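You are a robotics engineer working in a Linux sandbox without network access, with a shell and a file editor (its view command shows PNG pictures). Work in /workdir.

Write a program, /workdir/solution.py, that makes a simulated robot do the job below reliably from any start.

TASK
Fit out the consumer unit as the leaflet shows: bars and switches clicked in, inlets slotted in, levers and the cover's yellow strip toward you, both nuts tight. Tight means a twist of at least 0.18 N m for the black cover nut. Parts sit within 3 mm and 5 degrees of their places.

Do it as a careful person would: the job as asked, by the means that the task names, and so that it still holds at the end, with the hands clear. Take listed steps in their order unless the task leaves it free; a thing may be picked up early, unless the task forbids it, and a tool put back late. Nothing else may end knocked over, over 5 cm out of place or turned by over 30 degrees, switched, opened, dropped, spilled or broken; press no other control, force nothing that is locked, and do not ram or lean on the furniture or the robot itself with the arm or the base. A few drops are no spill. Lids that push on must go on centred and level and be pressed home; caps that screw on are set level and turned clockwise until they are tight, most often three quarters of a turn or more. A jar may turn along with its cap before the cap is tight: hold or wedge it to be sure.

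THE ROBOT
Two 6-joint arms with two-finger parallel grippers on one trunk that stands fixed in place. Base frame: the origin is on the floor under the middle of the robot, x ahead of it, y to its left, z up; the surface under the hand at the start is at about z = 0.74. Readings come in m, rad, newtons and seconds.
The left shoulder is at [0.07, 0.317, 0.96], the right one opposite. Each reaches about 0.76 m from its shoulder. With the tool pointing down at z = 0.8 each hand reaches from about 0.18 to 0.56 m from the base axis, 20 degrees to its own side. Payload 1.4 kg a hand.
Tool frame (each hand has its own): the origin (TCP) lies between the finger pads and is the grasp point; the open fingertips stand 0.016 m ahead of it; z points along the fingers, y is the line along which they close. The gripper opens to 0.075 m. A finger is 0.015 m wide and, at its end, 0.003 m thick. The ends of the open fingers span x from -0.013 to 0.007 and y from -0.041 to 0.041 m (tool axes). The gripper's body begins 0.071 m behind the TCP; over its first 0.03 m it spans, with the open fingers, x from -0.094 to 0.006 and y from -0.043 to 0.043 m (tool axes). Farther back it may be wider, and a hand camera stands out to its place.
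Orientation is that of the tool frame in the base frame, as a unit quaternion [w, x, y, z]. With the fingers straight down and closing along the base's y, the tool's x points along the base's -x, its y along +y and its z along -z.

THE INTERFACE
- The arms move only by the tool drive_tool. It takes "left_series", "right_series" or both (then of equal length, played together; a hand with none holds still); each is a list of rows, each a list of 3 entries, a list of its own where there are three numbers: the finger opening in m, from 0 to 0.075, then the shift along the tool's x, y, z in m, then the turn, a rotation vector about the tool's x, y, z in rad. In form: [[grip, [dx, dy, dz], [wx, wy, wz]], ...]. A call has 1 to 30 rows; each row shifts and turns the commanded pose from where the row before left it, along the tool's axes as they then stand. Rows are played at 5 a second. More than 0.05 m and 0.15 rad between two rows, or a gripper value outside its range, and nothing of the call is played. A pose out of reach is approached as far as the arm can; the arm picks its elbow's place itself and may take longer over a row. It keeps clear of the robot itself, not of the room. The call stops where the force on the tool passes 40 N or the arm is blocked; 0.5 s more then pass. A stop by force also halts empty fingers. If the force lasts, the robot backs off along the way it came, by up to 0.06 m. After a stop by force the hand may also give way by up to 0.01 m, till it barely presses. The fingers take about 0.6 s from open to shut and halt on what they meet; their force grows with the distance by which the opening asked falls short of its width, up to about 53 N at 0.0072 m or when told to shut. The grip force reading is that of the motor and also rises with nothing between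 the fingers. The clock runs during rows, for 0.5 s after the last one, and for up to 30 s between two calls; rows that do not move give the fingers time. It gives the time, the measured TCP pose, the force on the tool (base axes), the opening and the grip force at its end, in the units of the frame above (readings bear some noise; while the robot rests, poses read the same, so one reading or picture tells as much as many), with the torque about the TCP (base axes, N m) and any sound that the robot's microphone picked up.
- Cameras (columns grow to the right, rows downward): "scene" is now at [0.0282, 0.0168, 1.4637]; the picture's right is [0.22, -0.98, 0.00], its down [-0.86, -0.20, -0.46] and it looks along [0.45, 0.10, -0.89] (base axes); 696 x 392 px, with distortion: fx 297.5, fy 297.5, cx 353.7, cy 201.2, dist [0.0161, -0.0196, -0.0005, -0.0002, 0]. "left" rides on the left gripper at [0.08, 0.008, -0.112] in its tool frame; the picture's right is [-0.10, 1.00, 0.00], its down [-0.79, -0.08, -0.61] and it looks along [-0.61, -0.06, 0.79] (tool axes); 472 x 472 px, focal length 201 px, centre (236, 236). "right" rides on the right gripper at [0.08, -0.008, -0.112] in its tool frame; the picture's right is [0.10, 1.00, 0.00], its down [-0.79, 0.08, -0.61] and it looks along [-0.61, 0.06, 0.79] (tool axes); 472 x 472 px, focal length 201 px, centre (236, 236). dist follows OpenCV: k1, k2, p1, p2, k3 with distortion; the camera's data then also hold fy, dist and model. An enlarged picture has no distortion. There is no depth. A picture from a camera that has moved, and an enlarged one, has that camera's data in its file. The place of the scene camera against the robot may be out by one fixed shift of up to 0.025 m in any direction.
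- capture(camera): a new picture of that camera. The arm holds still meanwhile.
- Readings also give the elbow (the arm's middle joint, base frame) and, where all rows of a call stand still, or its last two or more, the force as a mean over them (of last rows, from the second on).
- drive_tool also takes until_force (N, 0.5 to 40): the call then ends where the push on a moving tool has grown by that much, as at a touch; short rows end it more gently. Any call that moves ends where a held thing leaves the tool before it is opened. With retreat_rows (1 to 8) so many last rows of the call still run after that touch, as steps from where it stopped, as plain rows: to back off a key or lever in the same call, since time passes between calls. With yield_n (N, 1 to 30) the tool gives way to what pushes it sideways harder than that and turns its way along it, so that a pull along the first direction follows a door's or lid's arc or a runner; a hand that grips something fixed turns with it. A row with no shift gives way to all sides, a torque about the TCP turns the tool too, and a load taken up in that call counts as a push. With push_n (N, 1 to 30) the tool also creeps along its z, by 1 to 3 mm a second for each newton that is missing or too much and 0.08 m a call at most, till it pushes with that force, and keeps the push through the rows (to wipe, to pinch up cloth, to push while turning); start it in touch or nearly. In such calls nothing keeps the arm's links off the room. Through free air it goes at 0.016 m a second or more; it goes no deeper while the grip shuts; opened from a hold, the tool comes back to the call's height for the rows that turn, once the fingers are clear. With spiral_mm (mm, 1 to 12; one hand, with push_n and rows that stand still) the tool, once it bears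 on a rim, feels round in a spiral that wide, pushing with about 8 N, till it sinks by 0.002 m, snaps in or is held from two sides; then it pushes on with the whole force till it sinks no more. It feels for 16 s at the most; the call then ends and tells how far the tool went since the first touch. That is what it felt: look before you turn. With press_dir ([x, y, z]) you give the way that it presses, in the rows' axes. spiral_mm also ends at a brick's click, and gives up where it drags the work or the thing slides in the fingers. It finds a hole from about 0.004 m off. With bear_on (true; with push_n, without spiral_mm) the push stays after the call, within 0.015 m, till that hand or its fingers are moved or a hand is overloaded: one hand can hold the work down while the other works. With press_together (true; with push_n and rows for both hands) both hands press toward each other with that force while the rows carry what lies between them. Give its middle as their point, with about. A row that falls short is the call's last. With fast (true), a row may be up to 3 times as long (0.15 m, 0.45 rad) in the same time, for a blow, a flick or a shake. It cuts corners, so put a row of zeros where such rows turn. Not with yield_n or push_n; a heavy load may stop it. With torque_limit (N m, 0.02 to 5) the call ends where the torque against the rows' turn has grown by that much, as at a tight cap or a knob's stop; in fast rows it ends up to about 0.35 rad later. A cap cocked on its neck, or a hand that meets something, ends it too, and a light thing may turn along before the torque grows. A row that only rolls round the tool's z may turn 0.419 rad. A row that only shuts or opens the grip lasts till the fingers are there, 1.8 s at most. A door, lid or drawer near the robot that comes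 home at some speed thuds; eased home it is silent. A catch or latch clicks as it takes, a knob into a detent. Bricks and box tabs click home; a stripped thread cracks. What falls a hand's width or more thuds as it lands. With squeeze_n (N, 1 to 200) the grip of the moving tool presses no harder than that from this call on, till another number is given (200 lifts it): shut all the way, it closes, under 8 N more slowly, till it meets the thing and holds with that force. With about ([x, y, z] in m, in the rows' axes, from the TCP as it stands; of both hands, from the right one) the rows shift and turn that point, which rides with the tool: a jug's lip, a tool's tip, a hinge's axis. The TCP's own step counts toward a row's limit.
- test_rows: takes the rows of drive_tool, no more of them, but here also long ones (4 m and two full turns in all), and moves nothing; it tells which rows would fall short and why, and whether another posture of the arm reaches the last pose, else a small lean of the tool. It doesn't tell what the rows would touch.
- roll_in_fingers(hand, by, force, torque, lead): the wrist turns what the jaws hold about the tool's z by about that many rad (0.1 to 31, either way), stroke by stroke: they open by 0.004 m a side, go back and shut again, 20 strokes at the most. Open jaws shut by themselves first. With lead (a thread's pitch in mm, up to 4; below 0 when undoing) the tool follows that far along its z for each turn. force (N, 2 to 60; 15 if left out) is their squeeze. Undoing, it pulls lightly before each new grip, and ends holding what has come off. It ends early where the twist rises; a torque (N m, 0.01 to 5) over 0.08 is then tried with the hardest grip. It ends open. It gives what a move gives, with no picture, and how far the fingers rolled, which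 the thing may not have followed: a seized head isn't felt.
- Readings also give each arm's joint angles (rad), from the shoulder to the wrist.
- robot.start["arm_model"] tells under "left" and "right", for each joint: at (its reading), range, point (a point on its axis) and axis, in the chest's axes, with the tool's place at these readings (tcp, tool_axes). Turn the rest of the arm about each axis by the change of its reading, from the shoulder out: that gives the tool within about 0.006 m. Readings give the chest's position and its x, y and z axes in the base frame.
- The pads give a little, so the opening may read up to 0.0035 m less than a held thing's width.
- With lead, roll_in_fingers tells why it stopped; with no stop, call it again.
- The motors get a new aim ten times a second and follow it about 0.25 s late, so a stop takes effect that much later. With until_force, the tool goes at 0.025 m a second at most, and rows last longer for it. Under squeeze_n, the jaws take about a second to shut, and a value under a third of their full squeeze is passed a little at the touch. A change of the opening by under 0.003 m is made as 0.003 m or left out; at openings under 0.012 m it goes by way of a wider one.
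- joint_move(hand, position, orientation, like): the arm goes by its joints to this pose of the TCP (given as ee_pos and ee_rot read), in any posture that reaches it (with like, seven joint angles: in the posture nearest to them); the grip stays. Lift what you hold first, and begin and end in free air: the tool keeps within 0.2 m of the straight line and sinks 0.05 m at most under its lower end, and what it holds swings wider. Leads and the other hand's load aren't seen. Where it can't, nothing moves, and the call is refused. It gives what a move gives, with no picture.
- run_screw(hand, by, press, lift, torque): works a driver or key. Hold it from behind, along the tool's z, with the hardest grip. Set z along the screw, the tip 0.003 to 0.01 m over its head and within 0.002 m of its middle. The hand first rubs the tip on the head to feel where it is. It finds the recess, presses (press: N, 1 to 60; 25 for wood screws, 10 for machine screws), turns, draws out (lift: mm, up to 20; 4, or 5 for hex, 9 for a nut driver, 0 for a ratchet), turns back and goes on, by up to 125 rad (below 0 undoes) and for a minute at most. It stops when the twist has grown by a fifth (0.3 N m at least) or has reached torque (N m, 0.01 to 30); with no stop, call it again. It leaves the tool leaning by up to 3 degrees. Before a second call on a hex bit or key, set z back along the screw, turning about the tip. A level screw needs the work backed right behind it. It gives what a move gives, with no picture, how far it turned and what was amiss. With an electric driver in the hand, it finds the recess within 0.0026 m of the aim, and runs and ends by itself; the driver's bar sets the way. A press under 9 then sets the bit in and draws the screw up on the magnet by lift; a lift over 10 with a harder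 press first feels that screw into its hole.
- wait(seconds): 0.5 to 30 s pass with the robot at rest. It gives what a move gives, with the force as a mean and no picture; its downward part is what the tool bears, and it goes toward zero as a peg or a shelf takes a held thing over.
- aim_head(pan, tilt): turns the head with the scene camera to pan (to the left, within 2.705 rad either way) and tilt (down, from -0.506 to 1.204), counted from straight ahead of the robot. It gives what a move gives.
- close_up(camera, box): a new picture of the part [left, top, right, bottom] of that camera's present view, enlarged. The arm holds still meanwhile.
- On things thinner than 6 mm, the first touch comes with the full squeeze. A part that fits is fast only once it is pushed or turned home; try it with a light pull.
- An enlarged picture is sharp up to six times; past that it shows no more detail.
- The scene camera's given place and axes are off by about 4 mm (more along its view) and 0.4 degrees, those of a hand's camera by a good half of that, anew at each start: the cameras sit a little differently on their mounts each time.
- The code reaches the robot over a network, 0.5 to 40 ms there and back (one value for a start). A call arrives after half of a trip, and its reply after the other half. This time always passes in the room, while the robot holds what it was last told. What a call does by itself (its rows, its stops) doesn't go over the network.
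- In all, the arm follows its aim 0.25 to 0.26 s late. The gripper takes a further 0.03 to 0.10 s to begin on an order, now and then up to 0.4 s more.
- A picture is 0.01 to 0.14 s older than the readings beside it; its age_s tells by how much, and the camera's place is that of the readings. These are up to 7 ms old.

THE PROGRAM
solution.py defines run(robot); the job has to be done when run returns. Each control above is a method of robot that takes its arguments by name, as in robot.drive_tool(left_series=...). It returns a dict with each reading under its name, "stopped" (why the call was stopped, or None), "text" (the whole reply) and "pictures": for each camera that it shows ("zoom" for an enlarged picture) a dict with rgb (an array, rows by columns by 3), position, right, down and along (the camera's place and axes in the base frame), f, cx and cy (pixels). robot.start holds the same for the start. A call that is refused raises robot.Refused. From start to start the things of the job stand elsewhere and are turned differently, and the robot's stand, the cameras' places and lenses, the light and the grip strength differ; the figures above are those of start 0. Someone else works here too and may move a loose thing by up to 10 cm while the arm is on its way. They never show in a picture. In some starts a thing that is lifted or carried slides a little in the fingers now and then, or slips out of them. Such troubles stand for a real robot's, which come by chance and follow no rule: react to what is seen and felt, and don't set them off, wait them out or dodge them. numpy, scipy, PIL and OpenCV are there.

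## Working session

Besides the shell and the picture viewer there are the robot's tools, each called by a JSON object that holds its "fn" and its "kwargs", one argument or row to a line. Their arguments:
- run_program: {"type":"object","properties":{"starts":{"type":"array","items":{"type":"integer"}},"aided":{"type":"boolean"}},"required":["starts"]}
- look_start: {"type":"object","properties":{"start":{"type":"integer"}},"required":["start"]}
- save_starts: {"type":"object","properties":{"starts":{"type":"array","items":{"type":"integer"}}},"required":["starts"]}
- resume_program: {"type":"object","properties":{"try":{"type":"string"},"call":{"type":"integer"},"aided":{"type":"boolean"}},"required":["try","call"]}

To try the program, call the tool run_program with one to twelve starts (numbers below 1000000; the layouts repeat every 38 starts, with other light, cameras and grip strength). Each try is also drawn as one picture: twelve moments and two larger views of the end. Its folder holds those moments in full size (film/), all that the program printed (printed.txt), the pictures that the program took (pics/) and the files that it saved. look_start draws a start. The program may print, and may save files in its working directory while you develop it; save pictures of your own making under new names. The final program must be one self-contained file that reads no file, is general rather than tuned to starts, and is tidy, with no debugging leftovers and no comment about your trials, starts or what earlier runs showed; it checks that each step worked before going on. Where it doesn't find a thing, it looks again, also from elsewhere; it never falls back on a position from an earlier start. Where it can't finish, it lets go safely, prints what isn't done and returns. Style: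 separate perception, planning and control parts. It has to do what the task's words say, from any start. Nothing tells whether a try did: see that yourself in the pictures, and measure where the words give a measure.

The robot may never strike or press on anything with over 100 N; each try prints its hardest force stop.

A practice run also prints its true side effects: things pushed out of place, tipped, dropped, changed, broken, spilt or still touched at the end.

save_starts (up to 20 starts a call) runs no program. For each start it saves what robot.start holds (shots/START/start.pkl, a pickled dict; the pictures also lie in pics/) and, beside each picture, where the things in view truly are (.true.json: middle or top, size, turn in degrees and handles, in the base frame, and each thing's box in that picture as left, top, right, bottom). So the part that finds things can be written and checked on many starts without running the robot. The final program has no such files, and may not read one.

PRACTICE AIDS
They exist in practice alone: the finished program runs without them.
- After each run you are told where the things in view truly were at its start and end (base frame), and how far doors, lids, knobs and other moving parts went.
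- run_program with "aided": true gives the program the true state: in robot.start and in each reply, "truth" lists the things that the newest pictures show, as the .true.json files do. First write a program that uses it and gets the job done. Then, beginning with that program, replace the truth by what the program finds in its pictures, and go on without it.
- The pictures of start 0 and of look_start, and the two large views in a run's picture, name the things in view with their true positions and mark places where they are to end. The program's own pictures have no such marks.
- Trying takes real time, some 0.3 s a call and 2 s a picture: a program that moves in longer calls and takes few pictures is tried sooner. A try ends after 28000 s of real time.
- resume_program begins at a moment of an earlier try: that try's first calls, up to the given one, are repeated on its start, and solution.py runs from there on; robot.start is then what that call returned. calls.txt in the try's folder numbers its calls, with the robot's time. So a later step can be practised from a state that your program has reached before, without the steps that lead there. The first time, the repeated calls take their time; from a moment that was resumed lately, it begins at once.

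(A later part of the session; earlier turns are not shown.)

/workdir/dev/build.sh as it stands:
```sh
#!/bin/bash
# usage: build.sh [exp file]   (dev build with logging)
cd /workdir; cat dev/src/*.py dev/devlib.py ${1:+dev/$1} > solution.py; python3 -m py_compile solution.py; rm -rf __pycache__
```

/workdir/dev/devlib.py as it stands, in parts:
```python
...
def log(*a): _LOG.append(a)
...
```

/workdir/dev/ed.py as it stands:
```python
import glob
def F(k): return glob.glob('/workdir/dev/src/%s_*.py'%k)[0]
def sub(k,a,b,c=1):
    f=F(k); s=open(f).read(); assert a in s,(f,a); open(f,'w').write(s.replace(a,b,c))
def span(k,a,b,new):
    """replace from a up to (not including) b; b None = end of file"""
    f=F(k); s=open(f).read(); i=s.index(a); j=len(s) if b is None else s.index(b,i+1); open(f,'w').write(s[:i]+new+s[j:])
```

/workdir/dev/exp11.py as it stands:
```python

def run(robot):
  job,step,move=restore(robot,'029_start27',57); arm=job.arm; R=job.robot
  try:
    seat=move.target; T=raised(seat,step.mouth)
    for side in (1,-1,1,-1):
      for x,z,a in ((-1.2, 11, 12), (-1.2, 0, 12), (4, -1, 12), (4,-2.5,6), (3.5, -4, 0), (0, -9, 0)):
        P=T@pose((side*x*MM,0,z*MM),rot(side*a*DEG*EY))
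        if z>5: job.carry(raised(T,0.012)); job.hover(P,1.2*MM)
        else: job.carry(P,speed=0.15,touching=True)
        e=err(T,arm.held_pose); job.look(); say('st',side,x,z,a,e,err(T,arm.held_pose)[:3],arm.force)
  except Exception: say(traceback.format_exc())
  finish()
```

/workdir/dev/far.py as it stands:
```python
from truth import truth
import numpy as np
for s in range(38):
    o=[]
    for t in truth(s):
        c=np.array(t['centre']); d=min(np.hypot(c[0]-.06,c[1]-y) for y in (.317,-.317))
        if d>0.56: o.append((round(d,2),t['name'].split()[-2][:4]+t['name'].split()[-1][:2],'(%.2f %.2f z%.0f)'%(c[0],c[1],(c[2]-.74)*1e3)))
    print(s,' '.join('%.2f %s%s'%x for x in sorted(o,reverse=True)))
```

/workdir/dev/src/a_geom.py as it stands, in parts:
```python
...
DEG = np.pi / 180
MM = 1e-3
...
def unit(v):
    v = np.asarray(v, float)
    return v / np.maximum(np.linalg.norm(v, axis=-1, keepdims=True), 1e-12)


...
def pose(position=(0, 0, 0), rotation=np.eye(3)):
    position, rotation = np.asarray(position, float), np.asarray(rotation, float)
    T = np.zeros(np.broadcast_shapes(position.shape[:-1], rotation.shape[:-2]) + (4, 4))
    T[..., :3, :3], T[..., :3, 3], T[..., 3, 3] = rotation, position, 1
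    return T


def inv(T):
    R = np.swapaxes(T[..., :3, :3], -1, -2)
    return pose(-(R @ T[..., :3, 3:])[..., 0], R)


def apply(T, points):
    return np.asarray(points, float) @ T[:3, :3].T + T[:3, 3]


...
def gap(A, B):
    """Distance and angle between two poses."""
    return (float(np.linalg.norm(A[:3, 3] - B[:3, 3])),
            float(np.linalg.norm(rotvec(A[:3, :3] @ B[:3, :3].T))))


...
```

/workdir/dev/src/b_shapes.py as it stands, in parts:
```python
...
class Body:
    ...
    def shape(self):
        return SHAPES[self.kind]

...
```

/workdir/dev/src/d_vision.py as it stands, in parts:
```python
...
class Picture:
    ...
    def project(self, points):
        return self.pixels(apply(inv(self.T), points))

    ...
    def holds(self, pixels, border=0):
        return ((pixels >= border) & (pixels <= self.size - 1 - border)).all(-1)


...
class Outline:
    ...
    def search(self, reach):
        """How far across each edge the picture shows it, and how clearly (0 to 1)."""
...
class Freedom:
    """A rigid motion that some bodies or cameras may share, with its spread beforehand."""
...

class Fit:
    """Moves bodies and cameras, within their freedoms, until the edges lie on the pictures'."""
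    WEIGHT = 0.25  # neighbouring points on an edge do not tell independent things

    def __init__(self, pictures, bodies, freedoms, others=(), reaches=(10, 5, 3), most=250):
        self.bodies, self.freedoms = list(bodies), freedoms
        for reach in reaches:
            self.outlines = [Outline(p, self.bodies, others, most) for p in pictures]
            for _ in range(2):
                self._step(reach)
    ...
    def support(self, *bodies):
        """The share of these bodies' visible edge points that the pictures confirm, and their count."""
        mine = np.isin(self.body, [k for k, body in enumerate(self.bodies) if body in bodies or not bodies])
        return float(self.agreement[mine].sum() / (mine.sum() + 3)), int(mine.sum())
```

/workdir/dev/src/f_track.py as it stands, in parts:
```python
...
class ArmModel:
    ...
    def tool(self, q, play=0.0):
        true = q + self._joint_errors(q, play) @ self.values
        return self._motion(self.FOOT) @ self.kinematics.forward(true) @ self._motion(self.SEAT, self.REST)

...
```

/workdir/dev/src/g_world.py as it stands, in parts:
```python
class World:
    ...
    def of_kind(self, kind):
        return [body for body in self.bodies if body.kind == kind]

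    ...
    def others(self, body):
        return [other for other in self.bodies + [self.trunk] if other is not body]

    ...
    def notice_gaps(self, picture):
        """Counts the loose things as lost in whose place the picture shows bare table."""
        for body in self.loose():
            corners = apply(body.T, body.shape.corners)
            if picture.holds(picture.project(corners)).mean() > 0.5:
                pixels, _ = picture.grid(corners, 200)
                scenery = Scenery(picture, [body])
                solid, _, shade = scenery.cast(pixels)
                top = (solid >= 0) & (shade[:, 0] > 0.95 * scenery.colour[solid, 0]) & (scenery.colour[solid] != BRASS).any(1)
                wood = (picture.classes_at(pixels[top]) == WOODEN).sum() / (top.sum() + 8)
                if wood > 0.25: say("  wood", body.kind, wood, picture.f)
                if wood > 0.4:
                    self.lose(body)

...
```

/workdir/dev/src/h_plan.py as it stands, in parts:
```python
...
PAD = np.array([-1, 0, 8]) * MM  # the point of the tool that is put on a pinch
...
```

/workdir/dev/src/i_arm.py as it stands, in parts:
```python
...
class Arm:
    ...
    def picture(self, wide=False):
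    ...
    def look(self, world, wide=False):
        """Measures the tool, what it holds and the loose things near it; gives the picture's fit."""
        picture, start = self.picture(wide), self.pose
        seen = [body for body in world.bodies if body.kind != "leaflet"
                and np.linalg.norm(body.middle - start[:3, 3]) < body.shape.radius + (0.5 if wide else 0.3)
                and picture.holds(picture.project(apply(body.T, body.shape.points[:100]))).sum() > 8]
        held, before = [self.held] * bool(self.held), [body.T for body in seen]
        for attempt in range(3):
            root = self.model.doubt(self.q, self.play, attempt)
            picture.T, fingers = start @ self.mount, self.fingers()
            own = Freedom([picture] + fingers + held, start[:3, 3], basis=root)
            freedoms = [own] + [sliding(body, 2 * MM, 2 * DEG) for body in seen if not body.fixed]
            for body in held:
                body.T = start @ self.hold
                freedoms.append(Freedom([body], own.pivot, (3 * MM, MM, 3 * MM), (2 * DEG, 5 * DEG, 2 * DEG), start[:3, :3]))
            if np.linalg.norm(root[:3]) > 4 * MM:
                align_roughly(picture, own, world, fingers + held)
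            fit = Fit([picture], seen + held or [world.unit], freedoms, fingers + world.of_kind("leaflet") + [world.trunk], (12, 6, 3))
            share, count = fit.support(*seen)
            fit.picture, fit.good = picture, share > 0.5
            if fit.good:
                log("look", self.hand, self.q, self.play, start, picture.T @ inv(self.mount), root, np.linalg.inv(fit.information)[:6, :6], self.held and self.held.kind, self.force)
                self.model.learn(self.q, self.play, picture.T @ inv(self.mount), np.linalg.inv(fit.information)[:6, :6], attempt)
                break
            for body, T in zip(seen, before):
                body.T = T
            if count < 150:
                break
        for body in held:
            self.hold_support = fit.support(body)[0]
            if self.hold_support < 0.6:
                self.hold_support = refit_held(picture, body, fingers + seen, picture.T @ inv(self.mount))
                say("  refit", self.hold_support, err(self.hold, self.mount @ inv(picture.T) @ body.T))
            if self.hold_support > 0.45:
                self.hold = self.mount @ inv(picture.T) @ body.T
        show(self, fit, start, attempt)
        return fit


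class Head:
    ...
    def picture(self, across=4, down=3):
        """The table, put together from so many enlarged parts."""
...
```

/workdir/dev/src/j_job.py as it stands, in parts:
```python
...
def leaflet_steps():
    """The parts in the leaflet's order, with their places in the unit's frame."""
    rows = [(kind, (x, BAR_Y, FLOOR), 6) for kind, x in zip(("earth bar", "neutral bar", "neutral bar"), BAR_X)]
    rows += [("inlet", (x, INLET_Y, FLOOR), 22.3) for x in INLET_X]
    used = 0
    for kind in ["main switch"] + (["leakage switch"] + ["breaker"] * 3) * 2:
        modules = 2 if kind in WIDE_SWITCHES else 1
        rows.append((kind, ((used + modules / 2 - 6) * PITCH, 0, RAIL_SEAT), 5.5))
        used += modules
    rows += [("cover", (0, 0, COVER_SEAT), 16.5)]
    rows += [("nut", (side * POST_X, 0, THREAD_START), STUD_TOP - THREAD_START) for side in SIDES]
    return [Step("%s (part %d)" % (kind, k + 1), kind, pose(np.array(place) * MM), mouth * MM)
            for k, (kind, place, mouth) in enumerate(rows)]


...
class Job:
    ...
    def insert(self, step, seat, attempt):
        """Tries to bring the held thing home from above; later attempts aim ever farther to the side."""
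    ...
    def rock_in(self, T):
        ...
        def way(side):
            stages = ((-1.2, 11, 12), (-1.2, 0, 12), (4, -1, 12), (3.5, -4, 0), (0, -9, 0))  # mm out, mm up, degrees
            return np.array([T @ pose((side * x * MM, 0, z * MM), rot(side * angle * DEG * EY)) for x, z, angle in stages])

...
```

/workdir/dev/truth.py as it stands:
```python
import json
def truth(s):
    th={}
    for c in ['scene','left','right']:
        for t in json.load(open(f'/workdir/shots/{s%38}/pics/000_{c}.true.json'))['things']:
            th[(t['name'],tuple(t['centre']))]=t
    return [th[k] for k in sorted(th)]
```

```bash
cd /workdir/dev; cat > /tmp/e.py <<'EOF'
import sys; sys.path.insert(0,'/workdir/dev')
from ed import *
sub('i','picture.holds(picture.project(apply(body.T, body.shape.points[:100]))).sum() > 8]','picture.holds(picture.project(apply(body.T, body.shape.points))).sum() > 30]')
sub('i','''        held, before = [self.held]''','''        rest = [body for body in world.others(None) if body not in seen]
        held, before = [self.held]''')
sub('i','fingers + world.of_kind("leaflet") + [world.trunk], (12, 6, 3))','fingers + rest, (12, 6, 3))')
sub('g','if wood > 0.4:','if wood > 0.62:')
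EOF
python3 /tmp/e.py; sed -i "s/'029_start27',57/'029_start27',58/" exp11.py; ./build.sh exp11.py; grep -n "CK 58" -B6 -A25 ../runs/029_start27*/log.txt | cut -c1-170
```

```text
19-  74   look #15 l (0.87,359)  corr [-0.4  0.2  0.5] 0.1
20-  74   at [-1.8 -0.3 -1.1 -0.1 -0.2  0.1]
21-  79   look #16 l (0.92,649)  corr [ 0.2 -0.3  0.3] 0.1 held (0.83,91)
22-  79   hold [-0.7 -0.0  0.2  0.2 -1.0 -0.2] 13.00 w 0.22
23-  85   look #17 l (0.80,591)  corr [-0.5  0.0  0.2] 0.1 held (0.75,91)
24-  87   look #18 l (0.81,568)  corr [-0.4 -0.1  0.0] 0.1 held (0.78,91)
25:  87   CK 58 hover
26-  90   hover [-0.3 -0.3 -0.9 -0.2  0.4  0.1]
27-  96   look #19 l (0.83,534)  corr [-0.1  0.1  0.6] 0.1 held (0.75,88)
28-  96   seen [-1.3  3.1 21.7  0.8  0.3  0.1] bend 0.98
29-  98   look #20 l (0.82,576)  corr [-0.3  0.5 -1.3] 0.1 held (0.76,92)
30- 101   hover [-0.3  0.3  0.8  0.0  0.3  0.0]
31- 107   look #21 l (0.83,533)  corr [-0.6  0.1  0.9] 0.1 held (0.77,89)
32- 107   seen [-1.1  3.6 21.9  0.6 -0.3  0.2] bend 0.98
33- 109   look #22 l (0.82,574)  corr [ 0.6  0.2 -0.6] 0.1 held (0.78,91)
34- 111   hover [-0.2 -0.2 -0.1  0.0 -0.1 -0.0]
35- 117   look #23 l (0.81,542)  corr [ 0.0 -0.2  0.4] 0.1 held (0.73,78)
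36- 117   seen [ 1.7 -0.3 14.7 -0.5 -0.5 -0.4] bend 0.97
37- 119   seat [ 1.6 -0.1 -1.8 -0.2 -0.2 -0.2]
38- 122   look #24 l (0.82,680)  corr [-1.1 -0.4 -0.4] 0.1
39- 122   sits 0.77 0.62
40- 122   CK 75 move
41- 124 inlet (part 5) call 75 inlet [284.7 152.6 758.0] left 1.20 final tilt 20 14.80
42- 127   look #25 l (0.86,1187)  corr [1.3 0.1 0.1] 0.1
43- 130   look #26 l (0.87,764)  corr [-0.9  0.6 -0.8] 0.2
44- 130   at [-0.1 -2.1  0.8  0.4  0.1  0.1]
45- 134   look #27 l (0.87,1200)  corr [ 0.3 -0.1  0.0] 0.1 held (0.85,80)
46- 134   hold [-1.1  0.2  1.9  0.4 -1.0 -0.8] 13.20 w 0.21
47- 140   look #28 l (0.81,634)  corr [-0.7  0.6 -0.2] 0.2 held (0.75,83)
48- 142   look #29 l (0.82,477)  corr [ 0.3 -0.1  0.5] 0.1 held (0.84,82)
49- 142   CK 89 hover
50- 145   hover [ 0.7  0.1 -0.4  0.0  0.0  0.1]
```

{"fn": "resume_program", "kwargs": {
  "try": "029_start27",
  "call": 58
}}

```text
start 27: the program ran to its end; ended at 159 s after 55 calls; force stops 0; side effects: cu inlet2 is still touched; picture: runs/030_start27/film.png
truly, at the start (base frame, m): cable inlet middle [0.279, 0.171, 0.758], turned -99.0 degrees; cable inlet middle [0.299, 0.029, 0.758], turned -140.0 degrees; cable inlet middle [0.24, -0.049, 0.758], turned 92.0 degrees; cable inlet middle [0.346, -0.038, 0.758], turned -100.0 degrees; white front cover middle [0.483, -0.379, 0.763], turned 157.0 degrees; red main switch middle [0.314, 0.531, 0.758], turned 93.0 degrees; blue earth leakage switch middle [0.534, 0.55, 0.758], turned 167.0 degrees; narrow circuit breaker middle [0.482, 0.283, 0.776], turned -85.0 degrees; narrow circuit breaker middle [0.377, 0.463, 0.776], turned -94.0 degrees; narrow circuit breaker middle [0.336, 0.389, 0.776], turned -82.0 degrees; blue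 earth leakage switch middle [0.489, 0.393, 0.758], turned 31.0 degrees; narrow circuit breaker middle [0.275, 0.256, 0.776], turned -52.0 degrees; narrow circuit breaker middle [0.38, 0.281, 0.776], turned -100.0 degrees; narrow circuit breaker middle [0.379, 0.231, 0.776], turned -85.0 degrees; green earth bar middle [0.208, 0.093, 0.746], turned 95.0 degrees; blue neutral bar middle [0.193, 0.442, 0.746], turned -117.0 degrees
truly, at the end (base frame, m): cable inlet middle [0.279, 0.171, 0.758], turned -99.0 degrees; cable inlet middle [0.299, 0.029, 0.758], turned -140.0 degrees; cable inlet middle [0.519, 0.123, 0.786], turned 98.0 degrees; cable inlet middle [0.346, -0.038, 0.758], turned -100.0 degrees; white front cover middle [0.483, -0.379, 0.763], turned 157.0 degrees; red main switch middle [0.314, 0.531, 0.758], turned 93.0 degrees; blue earth leakage switch middle [0.534, 0.55, 0.758], turned 167.0 degrees; narrow circuit breaker middle [0.482, 0.283, 0.776], turned -85.0 degrees; narrow circuit breaker middle [0.377, 0.463, 0.776], turned -94.0 degrees; narrow circuit breaker middle [0.336, 0.389, 0.776], turned -82.0 degrees; blue earth leakage switch middle [0.489, 0.393, 0.758], turned 31.0 degrees; narrow circuit breaker middle [0.275, 0.256, 0.776], turned -52.0 degrees; narrow circuit breaker middle [0.38, 0.281, 0.776], turned -100.0 degrees; narrow circuit breaker middle [0.379, 0.231, 0.776], turned -85.0 degrees; green earth bar middle [0.208, 0.093, 0.746], turned 95.0 degrees; blue neutral bar middle [0.193, 0.442, 0.746], turned -117.0 degrees
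```

```bash
cd /workdir; grep -E " st |hover|Error|Trace" runs/030*/log.txt | cut -c1-170; ls runs/030*/v | head -30
```

```text
  73   hover [ 0.7  0.2  1.9 -0.1 -0.2 -0.1]
  74 st 1 -1.20 11 12 [-0.1  0.2 12.7 -0.2 11.8 -0.1] [-0.3  0.1 12.9] [-6.0  3.1 -1.1]
  76 st 1 -1.20 0 12 [-0.0 -0.2  1.3 -0.1 11.7 -0.2] [-0.5 -0.7  1.8] [1.1 0.7 1.3]
  78 st 1 4 -1 12 [ 3.3 -1.1 -0.6 -0.4 12.2 -0.5] [ 2.7 -0.7 -1.1] [-5.9  3.5  0.5]
  81 st 1 4 -2.50 6 [ 1.5 -0.5 -3.1 -0.4  6.6  0.1] [ 1.7 -0.6 -3.6] [ 4.2 -2.4 -0.8]
  85 st 1 3.50 -4 0 [ 1.5 -0.0 -5.2 -0.1  0.4  0.2] [ 2.4 -0.3 -5.4] [ 4.8 -1.9 -0.8]
  87 st 1 0 -9 0 [ 0.4  0.2 -9.6  0.1 -0.2  0.3] [ 1.1 -0.2 -9.6] [ 3.2 -2.4 -0.9]
  92   hover [-0.6  1.4  0.5  0.2  0.5  0.1]
  93   hover [ 0.5  0.1  0.0 -0.2 -0.2 -0.2]
  93 st -1 -1.20 11 12 [  1.7   0.1  11.1  -0.1 -12.2  -0.2] [ 1.0  0.4 10.5] [ 5.0 -2.1 -1.1]
  96 st -1 -1.20 0 12 [  1.8   0.7   3.2   0.0 -12.1  -0.0] [1.6 1.0 3.5] [-0.9  0.2  1.5]
  98 st -1 4 -1 12 [  0.2   1.5   3.1   0.4 -12.5  -0.1] [0.8 1.3 3.0] [ 4.9 -2.9 -0.2]
 101 st -1 4 -2.50 6 [-1.1  2.7  1.2  0.6 -6.8 -0.2] [-1.2  2.4  1.8] [-5.4  1.0  1.1]
 105 st -1 3.50 -4 0 [-1.9  2.4 -0.4  0.6 -0.8 -0.1] [-1.7  2.4 -0.1] [-4.0  1.8  1.1]
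 107 st -1 0 -9 0 [ 0.3  2.8 -0.6  0.9 -0.2 -0.2] [-0.4  2.8 -0.8] [-2.3  2.2  2.2]
 111   hover [ 0.5  0.6  1.1 -0.0 -0.3  0.0]
 112 st 1 -1.20 11 12 [-0.5  0.6 12.0 -0.0 11.7  0.0] [-0.4  0.1 12.0] [-6.1  3.4 -0.5]
 114 st 1 -1.20 0 12 [-0.9 -0.6  1.5 -0.1 12.0 -0.1] [-1.5 -0.7  1.6] [-0.9  0.5  1.6]
 116 st 1 4 -1 12 [ 3.0 -1.1 -1.6 -0.4 12.3 -0.3] [ 2.5 -0.8 -1.9] [-3.6  3.1 -0.4]
 119 st 1 4 -2.50 6 [ 1.2  0.3 -3.4 -0.0  6.3  0.2] [ 1.7 -0.1 -3.6] [ 5.8 -3.2 -0.5]
 122 st 1 3.50 -4 0 [ 1.7 -0.2 -5.0 -0.0  0.4  0.1] [ 2.2 -0.3 -5.2] [ 5.1 -2.5 -0.5]
 124 st 1 0 -9 0 [ 0.3  1.0 -6.6  0.2  0.0  0.1] [ 1.2  0.1 -6.5] [ 1.8 -1.3 -0.5]
 129   hover [-0.8  1.5 -0.1  0.2 -0.0  0.2]
 131   hover [-1.1 -2.1 -0.6 -0.3  0.0 -0.1]
 132   hover [-0.8 -0.9 -0.4 -0.1  0.1 -0.1]
 132 st -1 -1.20 11 12 [  0.5  -0.9  10.5  -0.1 -11.9  -0.1] [-0.4  0.6 10.5] [-4.5  2.0  0.5]
 135 st -1 -1.20 0 12 [  1.2  -0.3   2.7  -0.1 -12.0   0.0] [ 1.2 -0.0  2.8] [0.5 1.5 3.6]
 137 st -1 4 -1 12 [  0.2   1.3   3.4   0.3 -12.4   0.0] [0.8 0.4 3.6] [ 2.8 -0.5  4.3]
 141 st -1 4 -2.50 6 [-1.0  1.1  1.3  0.3 -6.7 -0.2] [-1.4  1.0  1.8] [-4.3  1.2  0.0]
 144 st -1 3.50 -4 0 [-1.2  0.9 -0.0  0.4 -0.4 -0.2] [-1.3  0.9 -0.1] [-4.1  1.9  0.2]
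 146 st -1 0 -9 0 [ 1.3  1.4 -1.0  0.6 -0.5 -0.3] [ 0.6  1.7 -0.8] [-5.4  2.0  4.3]
001.jpg
002.jpg
003.jpg
004.jpg
005.jpg
006.jpg
007.jpg
008.jpg
009.jpg
010.jpg
011.jpg
012.jpg
013.jpg
014.jpg
015.jpg
016.jpg
017.jpg
018.jpg
019.jpg
020.jpg
021.jpg
022.jpg
023.jpg
024.jpg
```

```bash
cd /workdir; python3 - <<'EOF'
import cv2,glob
d=glob.glob('runs/030*')[0]
ims=[cv2.imread(d+'/v/%03d.jpg'%n) for n in (1,6,7,8)]
print(ims[0].shape)
import numpy as np
h,w=ims[0].shape[:2]
c=[im[int(h*.2):int(h*.75),:] for im in ims]
cv2.imwrite('/tmp/m.png',np.vstack([np.hstack(c[:2]),np.hstack(c[2:])]))
EOF
```

```text
(944, 944, 3)
```

View /tmp/m.png

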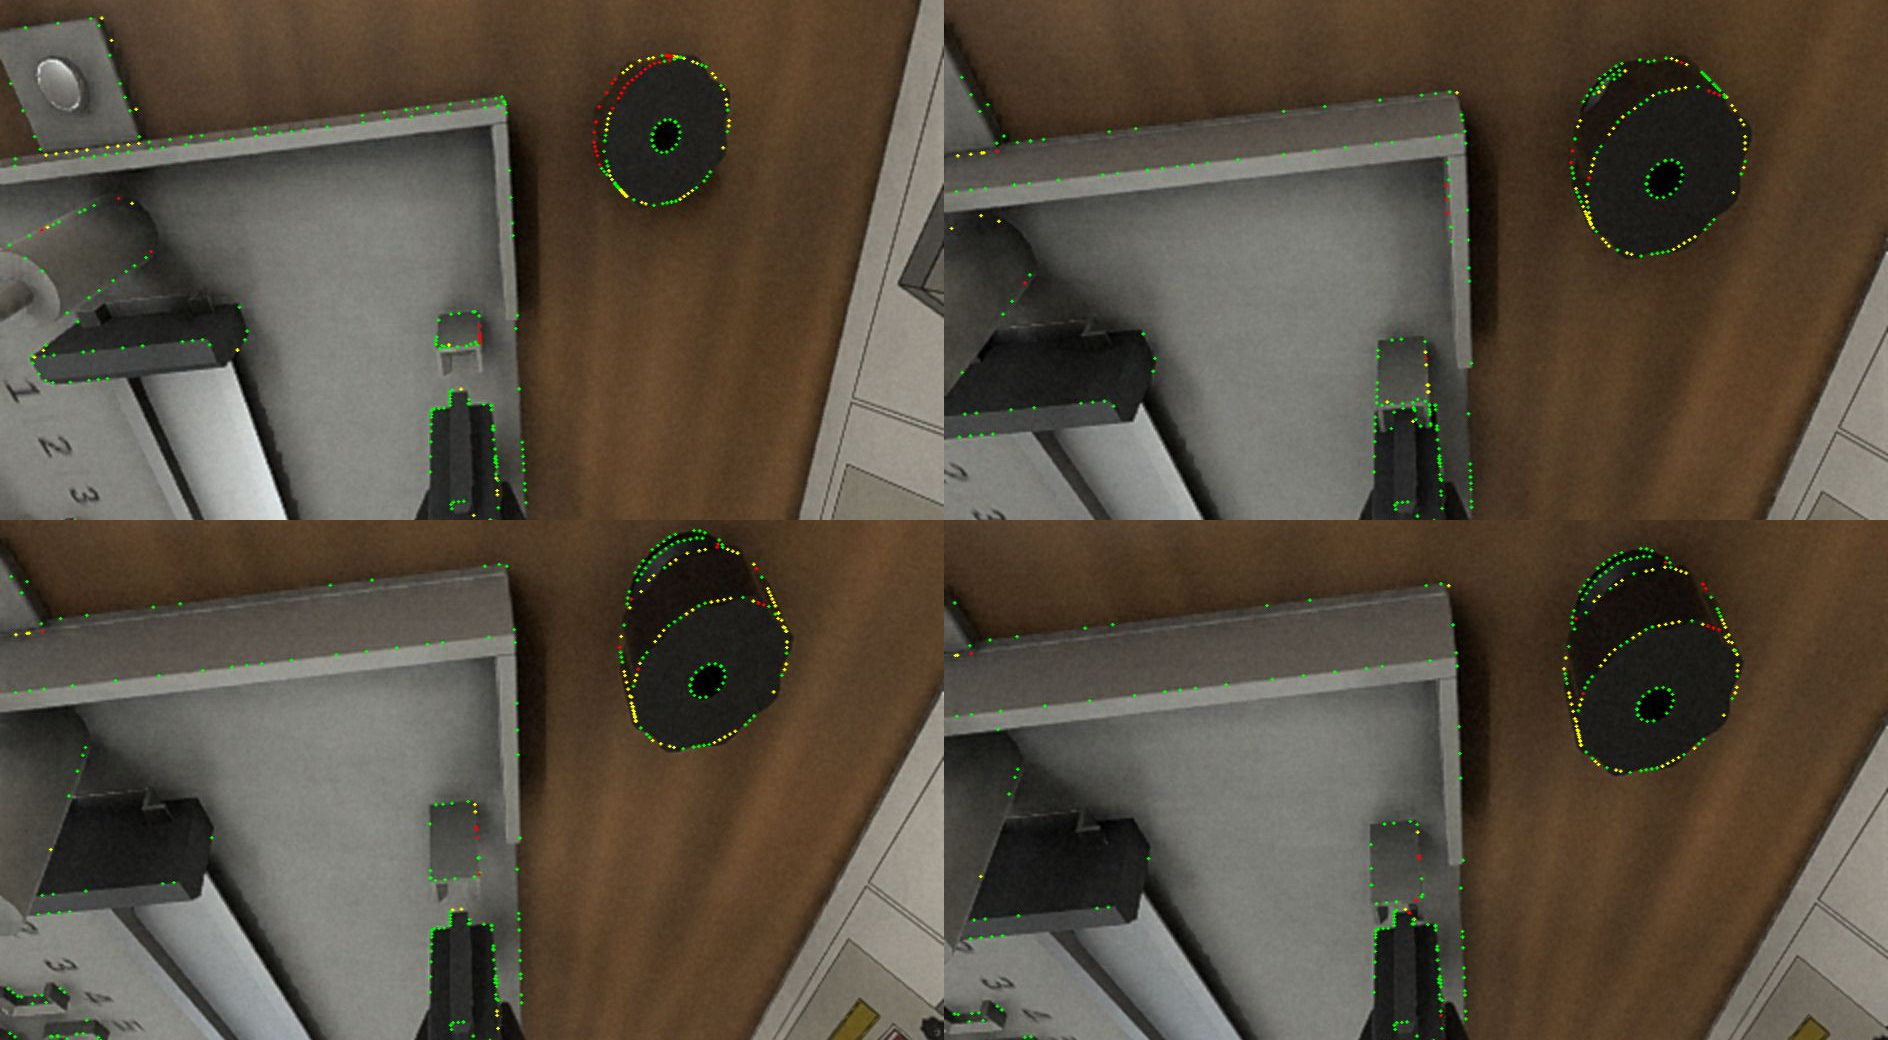

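```bash
cd /workdir; python3 - <<'EOF'
import glob,re,numpy as np,collections
np.set_printoptions(precision=1,suppress=True)
A=collections.defaultdict(list)
def vec(l): return np.array(re.search(r'\[(.*?)\]',l)[1].split(),float)
for f in sorted(glob.glob('runs/02[0-9]*/log.txt')):
    kind=at=None
    for l in open(f):
        m=re.search(r'call \d+ (.*?) \[.* tilt \d+ ([\d.]+)',l)
        if m: kind=m[1]+' '+m[2]; at=None
        elif '  at [' in l: at=vec(l)
        elif '  hold [' in l and at is not None and np.linalg.norm(at[:3])<1.5:
            A[kind].append(vec(l)+at*[1,0,1,0,1,0])
for k,v in A.items():
    v=np.array(v); print(k,len(v),v.mean(0),v.std(0))
EOF
grep -h "  seat " runs/02[5-9]*/log.txt | head -40
```

```text
breaker 44.20 7 [-0.1 -0.1  0.1 -0.  -0.2 -0. ] [0.2 0.1 0.4 0.1 0.1 0.2]
earth bar 60.00 2 [ 0.5 -0.1 -0.2 -0.2  0.3 -0.2] [0.2 0.1 0.2 0.1 0.9 0.2]
earth bar 13.00 1 [-0.1  0.3 -1.2  1.1 -0.4  0.1] [0. 0. 0. 0. 0. 0.]
neutral bar 13.00 3 [ 0.   0.1 -1.1  0.6 -0.1  0.1] [0.4 0.2 0.3 0.3 0.3 0.2]
neutral bar 60.00 1 [ 0.2 -0.1  0.2 -0.3 -1.3  0.1] [0. 0. 0. 0. 0. 0.]
inlet 14.80 15 [-1.   0.1  0.6  0.2 -0.7 -0. ] [0.6 0.2 0.5 0.4 0.4 0.4]
cover 52.80 2 [-0.6 -0.2 -0.6  0.  -0.   0. ] [1.  0.1 0.6 0.1 0.2 0.1]
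earth bar 26.00 1 [-1.1  1.1  0.7  0.4 -0.6  0.3] [0. 0. 0. 0. 0. 0.]
main switch 44.20 1 [ 0.3 -0.1 -1.6  0.3 -0.4 -0.4] [0. 0. 0. 0. 0. 0.]
leakage switch 44.20 2 [-0.1 -0.1 -0.4  0.   0.5 -0.1] [0.3 0.1 1.5 0.1 1.  0.2]
nut 24.00 1 [ 0.6  0.  -0.4 -0.1  0.2  0.1] [0. 0. 0. 0. 0. 0.]
 566   seat [ 0.6 -0.2 -0.5  0.1 -0.1  0.2]
 599   seat [ 0.1  0.1 -0.1 -0.1  0.2  0.0]
 837   seat [-0.5  0.2  3.9  0.3 -2.6 -1.9]
 851   seat [-0.1 -0.1  0.7 -0.4 -0.8  0.8]
 117   seat [ 0.2 -0.3 -0.3 -0.0  0.0  0.0]
 178   seat [-0.2 -0.8 -0.4 -1.0  0.8  0.0]
 588   seat [  8.0 -12.6  -0.1  -0.0  -0.1  16.4]
  99   seat [ 0.9 -0.1  0.7 -0.1 -0.1 -0.1] [-0.2 -1.6  0.7]
 168   seat [ 0.7  0.3  0.7  0.2 -0.3  0.1] [-2.3  0.4  1.8]
  99   seat [ 1.6 -0.1 -0.9  0.1 -0.5  0.2] [ 3.6 -1.9 -0.1]
 148   seat [ 0.7 -0.6 -1.0 -0.0 -0.0 -0.6] [-2.7  0.1  2.8]
 119   seat [ 1.6 -0.1 -1.8 -0.2 -0.2 -0.2]
 172   seat [ 0.8 -0.1 -0.4 -0.2 -0.1 -0.0]
 317   seat [-0.0 -0.1 -1.1 -0.1  0.1 -0.2]
 346   seat [-0.5  0.4  2.5  0.2 -0.1  0.1]
 348   seat [-0.5  0.3 -1.5  0.2  0.0  0.2]
 936   seat [ 0.2  1.2 -0.9  0.3 -0.0 -0.2]
1021   seat [ 0.2  1.7  0.1  0.6  0.1 -0.1]
1083   seat [ 1.4 -0.8  2.0 -0.3 -0.4 -0.3]
```

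```bash
cd /workdir/dev; cat > /tmp/e.py <<'EOF'
import sys; sys.path.insert(0,'/workdir/dev')
from ed import *
sub('i','''                freedoms.append(Freedom([body], own.pivot, (3 * MM, MM, 3 * MM), (2 * DEG, 5 * DEG, 2 * DEG), start[:3, :3]))
''','''                freedoms.append(gripped(body, start, picture))
''')
sub('i','''            self.hold_support = fit.support(body)[0]
            if self.hold_support < 0.6:
''','''            self.hold_support = fit.support(body)[0]
            slide = inv(picture.T) @ body.T @ inv(inv(self.mount) @ self.hold)
            pad = pose(apply(inv(self.mount), PAD))
            if self.hold_support < 0.6 or max(np.divide(gap(slide @ pad, pad), (2 * MM, 3 * DEG))) > 1:
''')
sub('d','''class Fit:
''','''def gripped(body, tool, picture):
    """The freedom of a held thing; none along the camera's view, which a picture tells badly."""
    across = unit(np.cross(tool[:3, 1], body.middle - picture.T[:3, 3]))
    axes = np.column_stack([across, tool[:3, 1], np.cross(across, tool[:3, 1])])
    return Freedom([body], tool[:3, 3], (2 * MM, MM, 0), 2 * DEG, axes)


class Fit:
''')
sub('j','FLOOR), 22.3)','FLOOR), 23.3)')
sub('j','((-1.2, 11, 12), (-1.2, 0, 12), (4, -1, 12), (3.5, -4, 0), (0, -9, 0))','((-1.7, 11, 12), (-1.7, 0, 12), (3, -1, 12), (3, -4, 0), (0, -9, 0))')
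EOF
python3 /tmp/e.py
grep -n "pop" -B12 -A12 ../runs/029_start27*/log.txt | grep -v look | cut -c1-150 | head -90
```

```text
292- 694 breaker (part 15) call 454 breaker [339.8 371.2 776.5] left 1.53 final tilt 20 44.20
295- 700   at [ 0.5  0.3 -0.0  0.2 -0.0 -0.3]
297- 705   hold [-0.5 -0.1 -0.0 -0.1 -0.2  0.2] 44.00 w 1.22
300- 715   CK 467 hover
301- 718   hover [ 0.9  0.8  1.1  0.0 -0.1 -0.1]
303- 721   seen [ 1.3  0.3  1.7 -0.1  0.2 -0.0] bend 0.71
304: 728    !! 475 drive_tool heard: snap, pop, pop ['heard']
305- 728   pressed 25 [ 4.1 -2.8 25.0] True
306- 732    !! 476 drive_tool heard: snap ['heard']
307- 732    !! 477 drive_tool heard: snap ['heard']
309- 734   sits 0.87 0.28
310- 734   CK 479 move
311- 735 breaker (part 16) call 479 breaker [382.1 445.4 776.5] left 2.20  tilt 5 44.20
314- 742   at [ 0.1 -0.4 -0.1 -0.2  0.2  0.1]
316- 746   hold [ 0.1  0.1 -0.3  0.1 -0.5  0.1] 44.00 w 1.19
--
364- 871   at [-0.7  0.4 -3.0 -0.2 -0.2 -0.1]
366- 876   hold [-1.4 -0.1 -1.2 -0.1  0.4  0.2] 44.00 w 0.83
369- 884   CK 579 hover
370- 887   hover [ 0.6  0.8  1.1  0.1 -0.4  0.1]
372- 890   seen [ 1.4  1.4  6.2  0.2 -0.2  0.2] bend 0.74
373- 897    !! 587 drive_tool heard: snap ['heard']
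374- 897   pressed 25 [-1.9  1.9 24.1] True
375: 900    !! 588 drive_tool heard: pop ['heard']
376- 901    !! 589 drive_tool heard: snap ['heard']
378- 903   sits 0.91 0.27
379- 903   CK 591 move
380- 903 cover (part 17) call 591 cover [ 488.8 -394.9  763.0] right 1.64 final tilt 25 52.80
383- 915   at [ 0.1  0.4 -0.6 -0.0 -0.1  0.1]
385- 919   hold [-1.7 -0.2 -0.6 -0.1 -0.1 -0.1] 52.50 w 2.75
```

```bash
cd /workdir/dev; python3 far.py | cut -c1-220; cat p1.py | head -40; ls ../data | tr '\n' ' '
```

```text
0 0.61 leaksw(0.65 0.48 z18)
1 0.59 eartba(0.65 0.23 z6)
2 0.76 leaksw(0.82 0.26 z18) 0.66 circbr(0.69 0.11 z36) 0.62 mainsw(0.68 0.31 z18) 0.58 leaksw(0.63 0.22 z36)
3 0.67 cablin(0.66 0.02 z18) 0.60 mainsw(0.65 0.40 z18) 0.60 leaksw(0.66 0.27 z36)
4 0.58 eartba(0.64 0.38 z6) 0.57 leaksw(0.61 0.46 z18)
5 0.69 leaksw(0.73 0.18 z18) 0.64 circbr(0.65 0.06 z36)
6 0.59 leaksw(0.64 0.22 z18)
7 0.57 leaksw(0.63 0.36 z18)
8 0.68 leaksw(0.74 0.31 z18) 0.67 mainsw(0.71 0.20 z18) 0.67 circbr(0.66 0.03 z36) 0.64 leaksw(0.63 -0.03 z18)
9 0.61 circbr(0.64 0.15 z36)
10 0.68 leaksw(0.73 0.24 z18) 0.64 mainsw(0.70 0.39 z18)
11 0.67 mainsw(0.73 0.32 z18) 0.66 leaksw(0.71 0.23 z18) 0.64 cablin(0.63 0.03 z18) 0.60 circbr(0.62 0.12 z36)
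12 0.67 leaksw(0.71 0.14 z18) 0.65 mainsw(0.70 0.43 z18) 0.61 leaksw(0.67 0.27 z18) 0.57 circbr(0.60 0.15 z36)
13 0.58 circbr(0.58 0.06 z36)
14 0.58 leaksw(0.63 0.45 z18) 0.57 circbr(0.60 0.12 z36)
15 0.69 mainsw(0.75 0.35 z18) 0.68 circbr(0.71 0.14 z36) 0.58 circbr(0.62 0.20 z36)
16 0.64 mainsw(0.68 0.50 z18) 0.59 leaksw(0.65 0.28 z18)
17 0.64 leaksw(0.69 0.21 z18)
18 0.66 circbr(0.69 0.14 z36) 0.65 leaksw(0.71 0.25 z18) 0.58 leaksw(0.64 0.40 z18) 0.57 fronco(0.62 -0.42 z23)
19 0.68 circbr(0.66 0.01 z36) 0.60 leaksw(0.64 0.17 z18)
20 0.67 leaksw(0.73 0.27 z18) 0.60 eartba(0.65 0.43 z6) 0.57 circbr(0.62 0.22 z36)
21 0.70 mainsw(0.76 0.37 z18) 0.64 leaksw(0.65 0.09 z18) 0.61 leaksw(0.67 0.28 z36) 0.61 circbr(0.65 0.17 z36)
22 
23 0.67 leaksw(0.73 0.27 z18) 0.63 neutba(0.69 0.39 z6)
24 0.69 leaksw(0.75 0.30 z18) 0.64 cablin(0.63 0.02 z18) 0.59 eartba(0.64 0.46 z6) 0.59 circbr(0.61 0.11 z36) 0.57 leaksw(0.62 0.24 z18)
25 0.58 leaksw(0.64 0.42 z18)
26 0.64 mainsw(0.69 0.40 z18) 0.58 leaksw(0.64 0.27 z18) 0.58 circbr(0.60 0.11 z36)
27 
28 0.72 circbr(0.73 0.06 z36) 0.69 leaksw(0.74 0.26 z18) 0.62 cablin(0.66 0.18 z18) 0.60 eartba(0.66 0.34 z6)
29 0.67 leaksw(0.73 0.26 z18) 0.62 circbr(0.59 -0.00 z36) 0.62 cablin(0.65 -0.12 z18) 0.60 leaksw(0.63 0.14 z18)
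30 0.67 leaksw(0.71 0.19 z18) 0.62 circbr(0.62 0.06 z36) 0.60 mainsw(0.65 0.35 z18)
31 0.66 cablin(0.71 -0.21 z18) 0.65 circbr(0.69 0.17 z36) 0.58 leaksw(0.63 0.25 z18) 0.56 mainsw(0.61 0.43 z18)
32 0.72 mainsw(0.77 0.20 z18) 0.66 circbr(0.66 0.03 z36) 0.63 leaksw(0.66 0.12 z36) 0.59 leaksw(0.64 0.22 z36) 0.58 circbr(0.64 0.28 z36)
33 0.61 leaksw(0.67 0.32 z36) 0.60 mainsw(0.65 0.42 z36)
34 0.62 cablin(0.61 0.02 z18) 0.58 mainsw(0.62 0.46 z18)
35 0.61 cablin(0.61 0.05 z18) 0.58 leaksw(0.64 0.30 z18)
36 0.68 leaksw(0.73 0.21 z18) 0.64 leaksw(0.62 0.00 z18) 0.57 mainsw(0.62 0.40 z18)
37 0.72 leaksw(0.78 0.28 z18) 0.62 cablin(0.67 0.21 z18) 0.59 circbr(0.61 0.10 z36)
from util import *
import time, collections
from scipy.spatial import ConvexHull
exec(src('abcdefgh'))
d=pickle.load(open('/workdir/shots/0/start.pkl','rb'))
M={h:ArmModel(Kinematics(h,d['arm_model'][h],np.array(d['chest position']))) for h in HANDS}
def steps():
    S=[(k,(x,BAR_Y,FLOOR)) for k,x in zip(('earth bar','neutral bar','neutral bar'),BAR_X)]+[('inlet',(x,INLET_Y,FLOOR)) for x in INLET_X]
    n=0
    for k in ['main switch']+(['leakage switch']+['breaker']*3)*2:
        w=1 if k=='breaker' else 2; S.append((k,((n+w/2-6)*PITCH,0,RAIL_SEAT))); n+=w
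    return S+[('cover',(0,0,21.5))]+[('nut',(s*POST_X,0,62)) for s in SIDES]
for s in map(int,sys.argv[1:]):
    tab,B,off=pickle.load(open(f'../data/map_{s}.pkl','rb'))
    W=World(tab,[Body(k,T) for k,T in B]); P=Planner(W,M); t0=time.time(); out=[]
    for k,p in steps():
        place=W.unit.T@pose(np.array(p)*MM); opts=[]
        for b in W.loose(k):
            m=P.first_move(b,place)
            if m: opts.append((m.cost,b,m,P.chain))
        if not opts:
            out.append(f'**{k[:4]}:NONE{[b.middle[:2].round(2).tolist() for b in W.loose(k)]}')
            if W.loose(k): b=W.loose(k)[0]; b.T=place; b.fixed=True
            continue
        c,b,m,ch=min(opts,key=lambda o:o[0]); G=grasps_of(k); g=ch[-1][1]
        out.append(f"{k[:2]}{c:.1f}"+''.join('LR'[x[1][0]] for x in ch)+'/%d'%round(np.arccos(min(1,-G.T[g[1],g[2]][2,2]))/DEG)+('x' if abs(G.T[g[1],g[2]][0,1])>.9 and k!='nut' else '')+'!'*len(m.blockers))
        b.T=place; b.fixed=True
    print(s,'%.0fs'%(time.time()-t0),' '.join(out))
cal_39.pkl cal_40.pkl cal_41.pkl close_38.pkl ctl_0.pkl ctl_76.pkl ctlfit_0.pkl ctlfit_76.pkl grip1.pkl map_0.pkl map_1.pkl map_10.pkl map_11.pkl map_12.pkl map_13.pkl map_14.pkl map_2.pkl map_3.pkl map_4.pkl map_5.pkl map_6.pkl map_7.pkl map_8.pkl map_9.pkl scene_0.pkl scene_1.pkl scene_10.pkl scene_11.pkl scene_12.pkl scene_13.pkl scene_14.pkl scene_2.pkl scene_3.pkl scene_4.pkl scene_5.pkl scene_6.pkl scene_7.pkl scene_8.pkl scene_9.pkl 
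```

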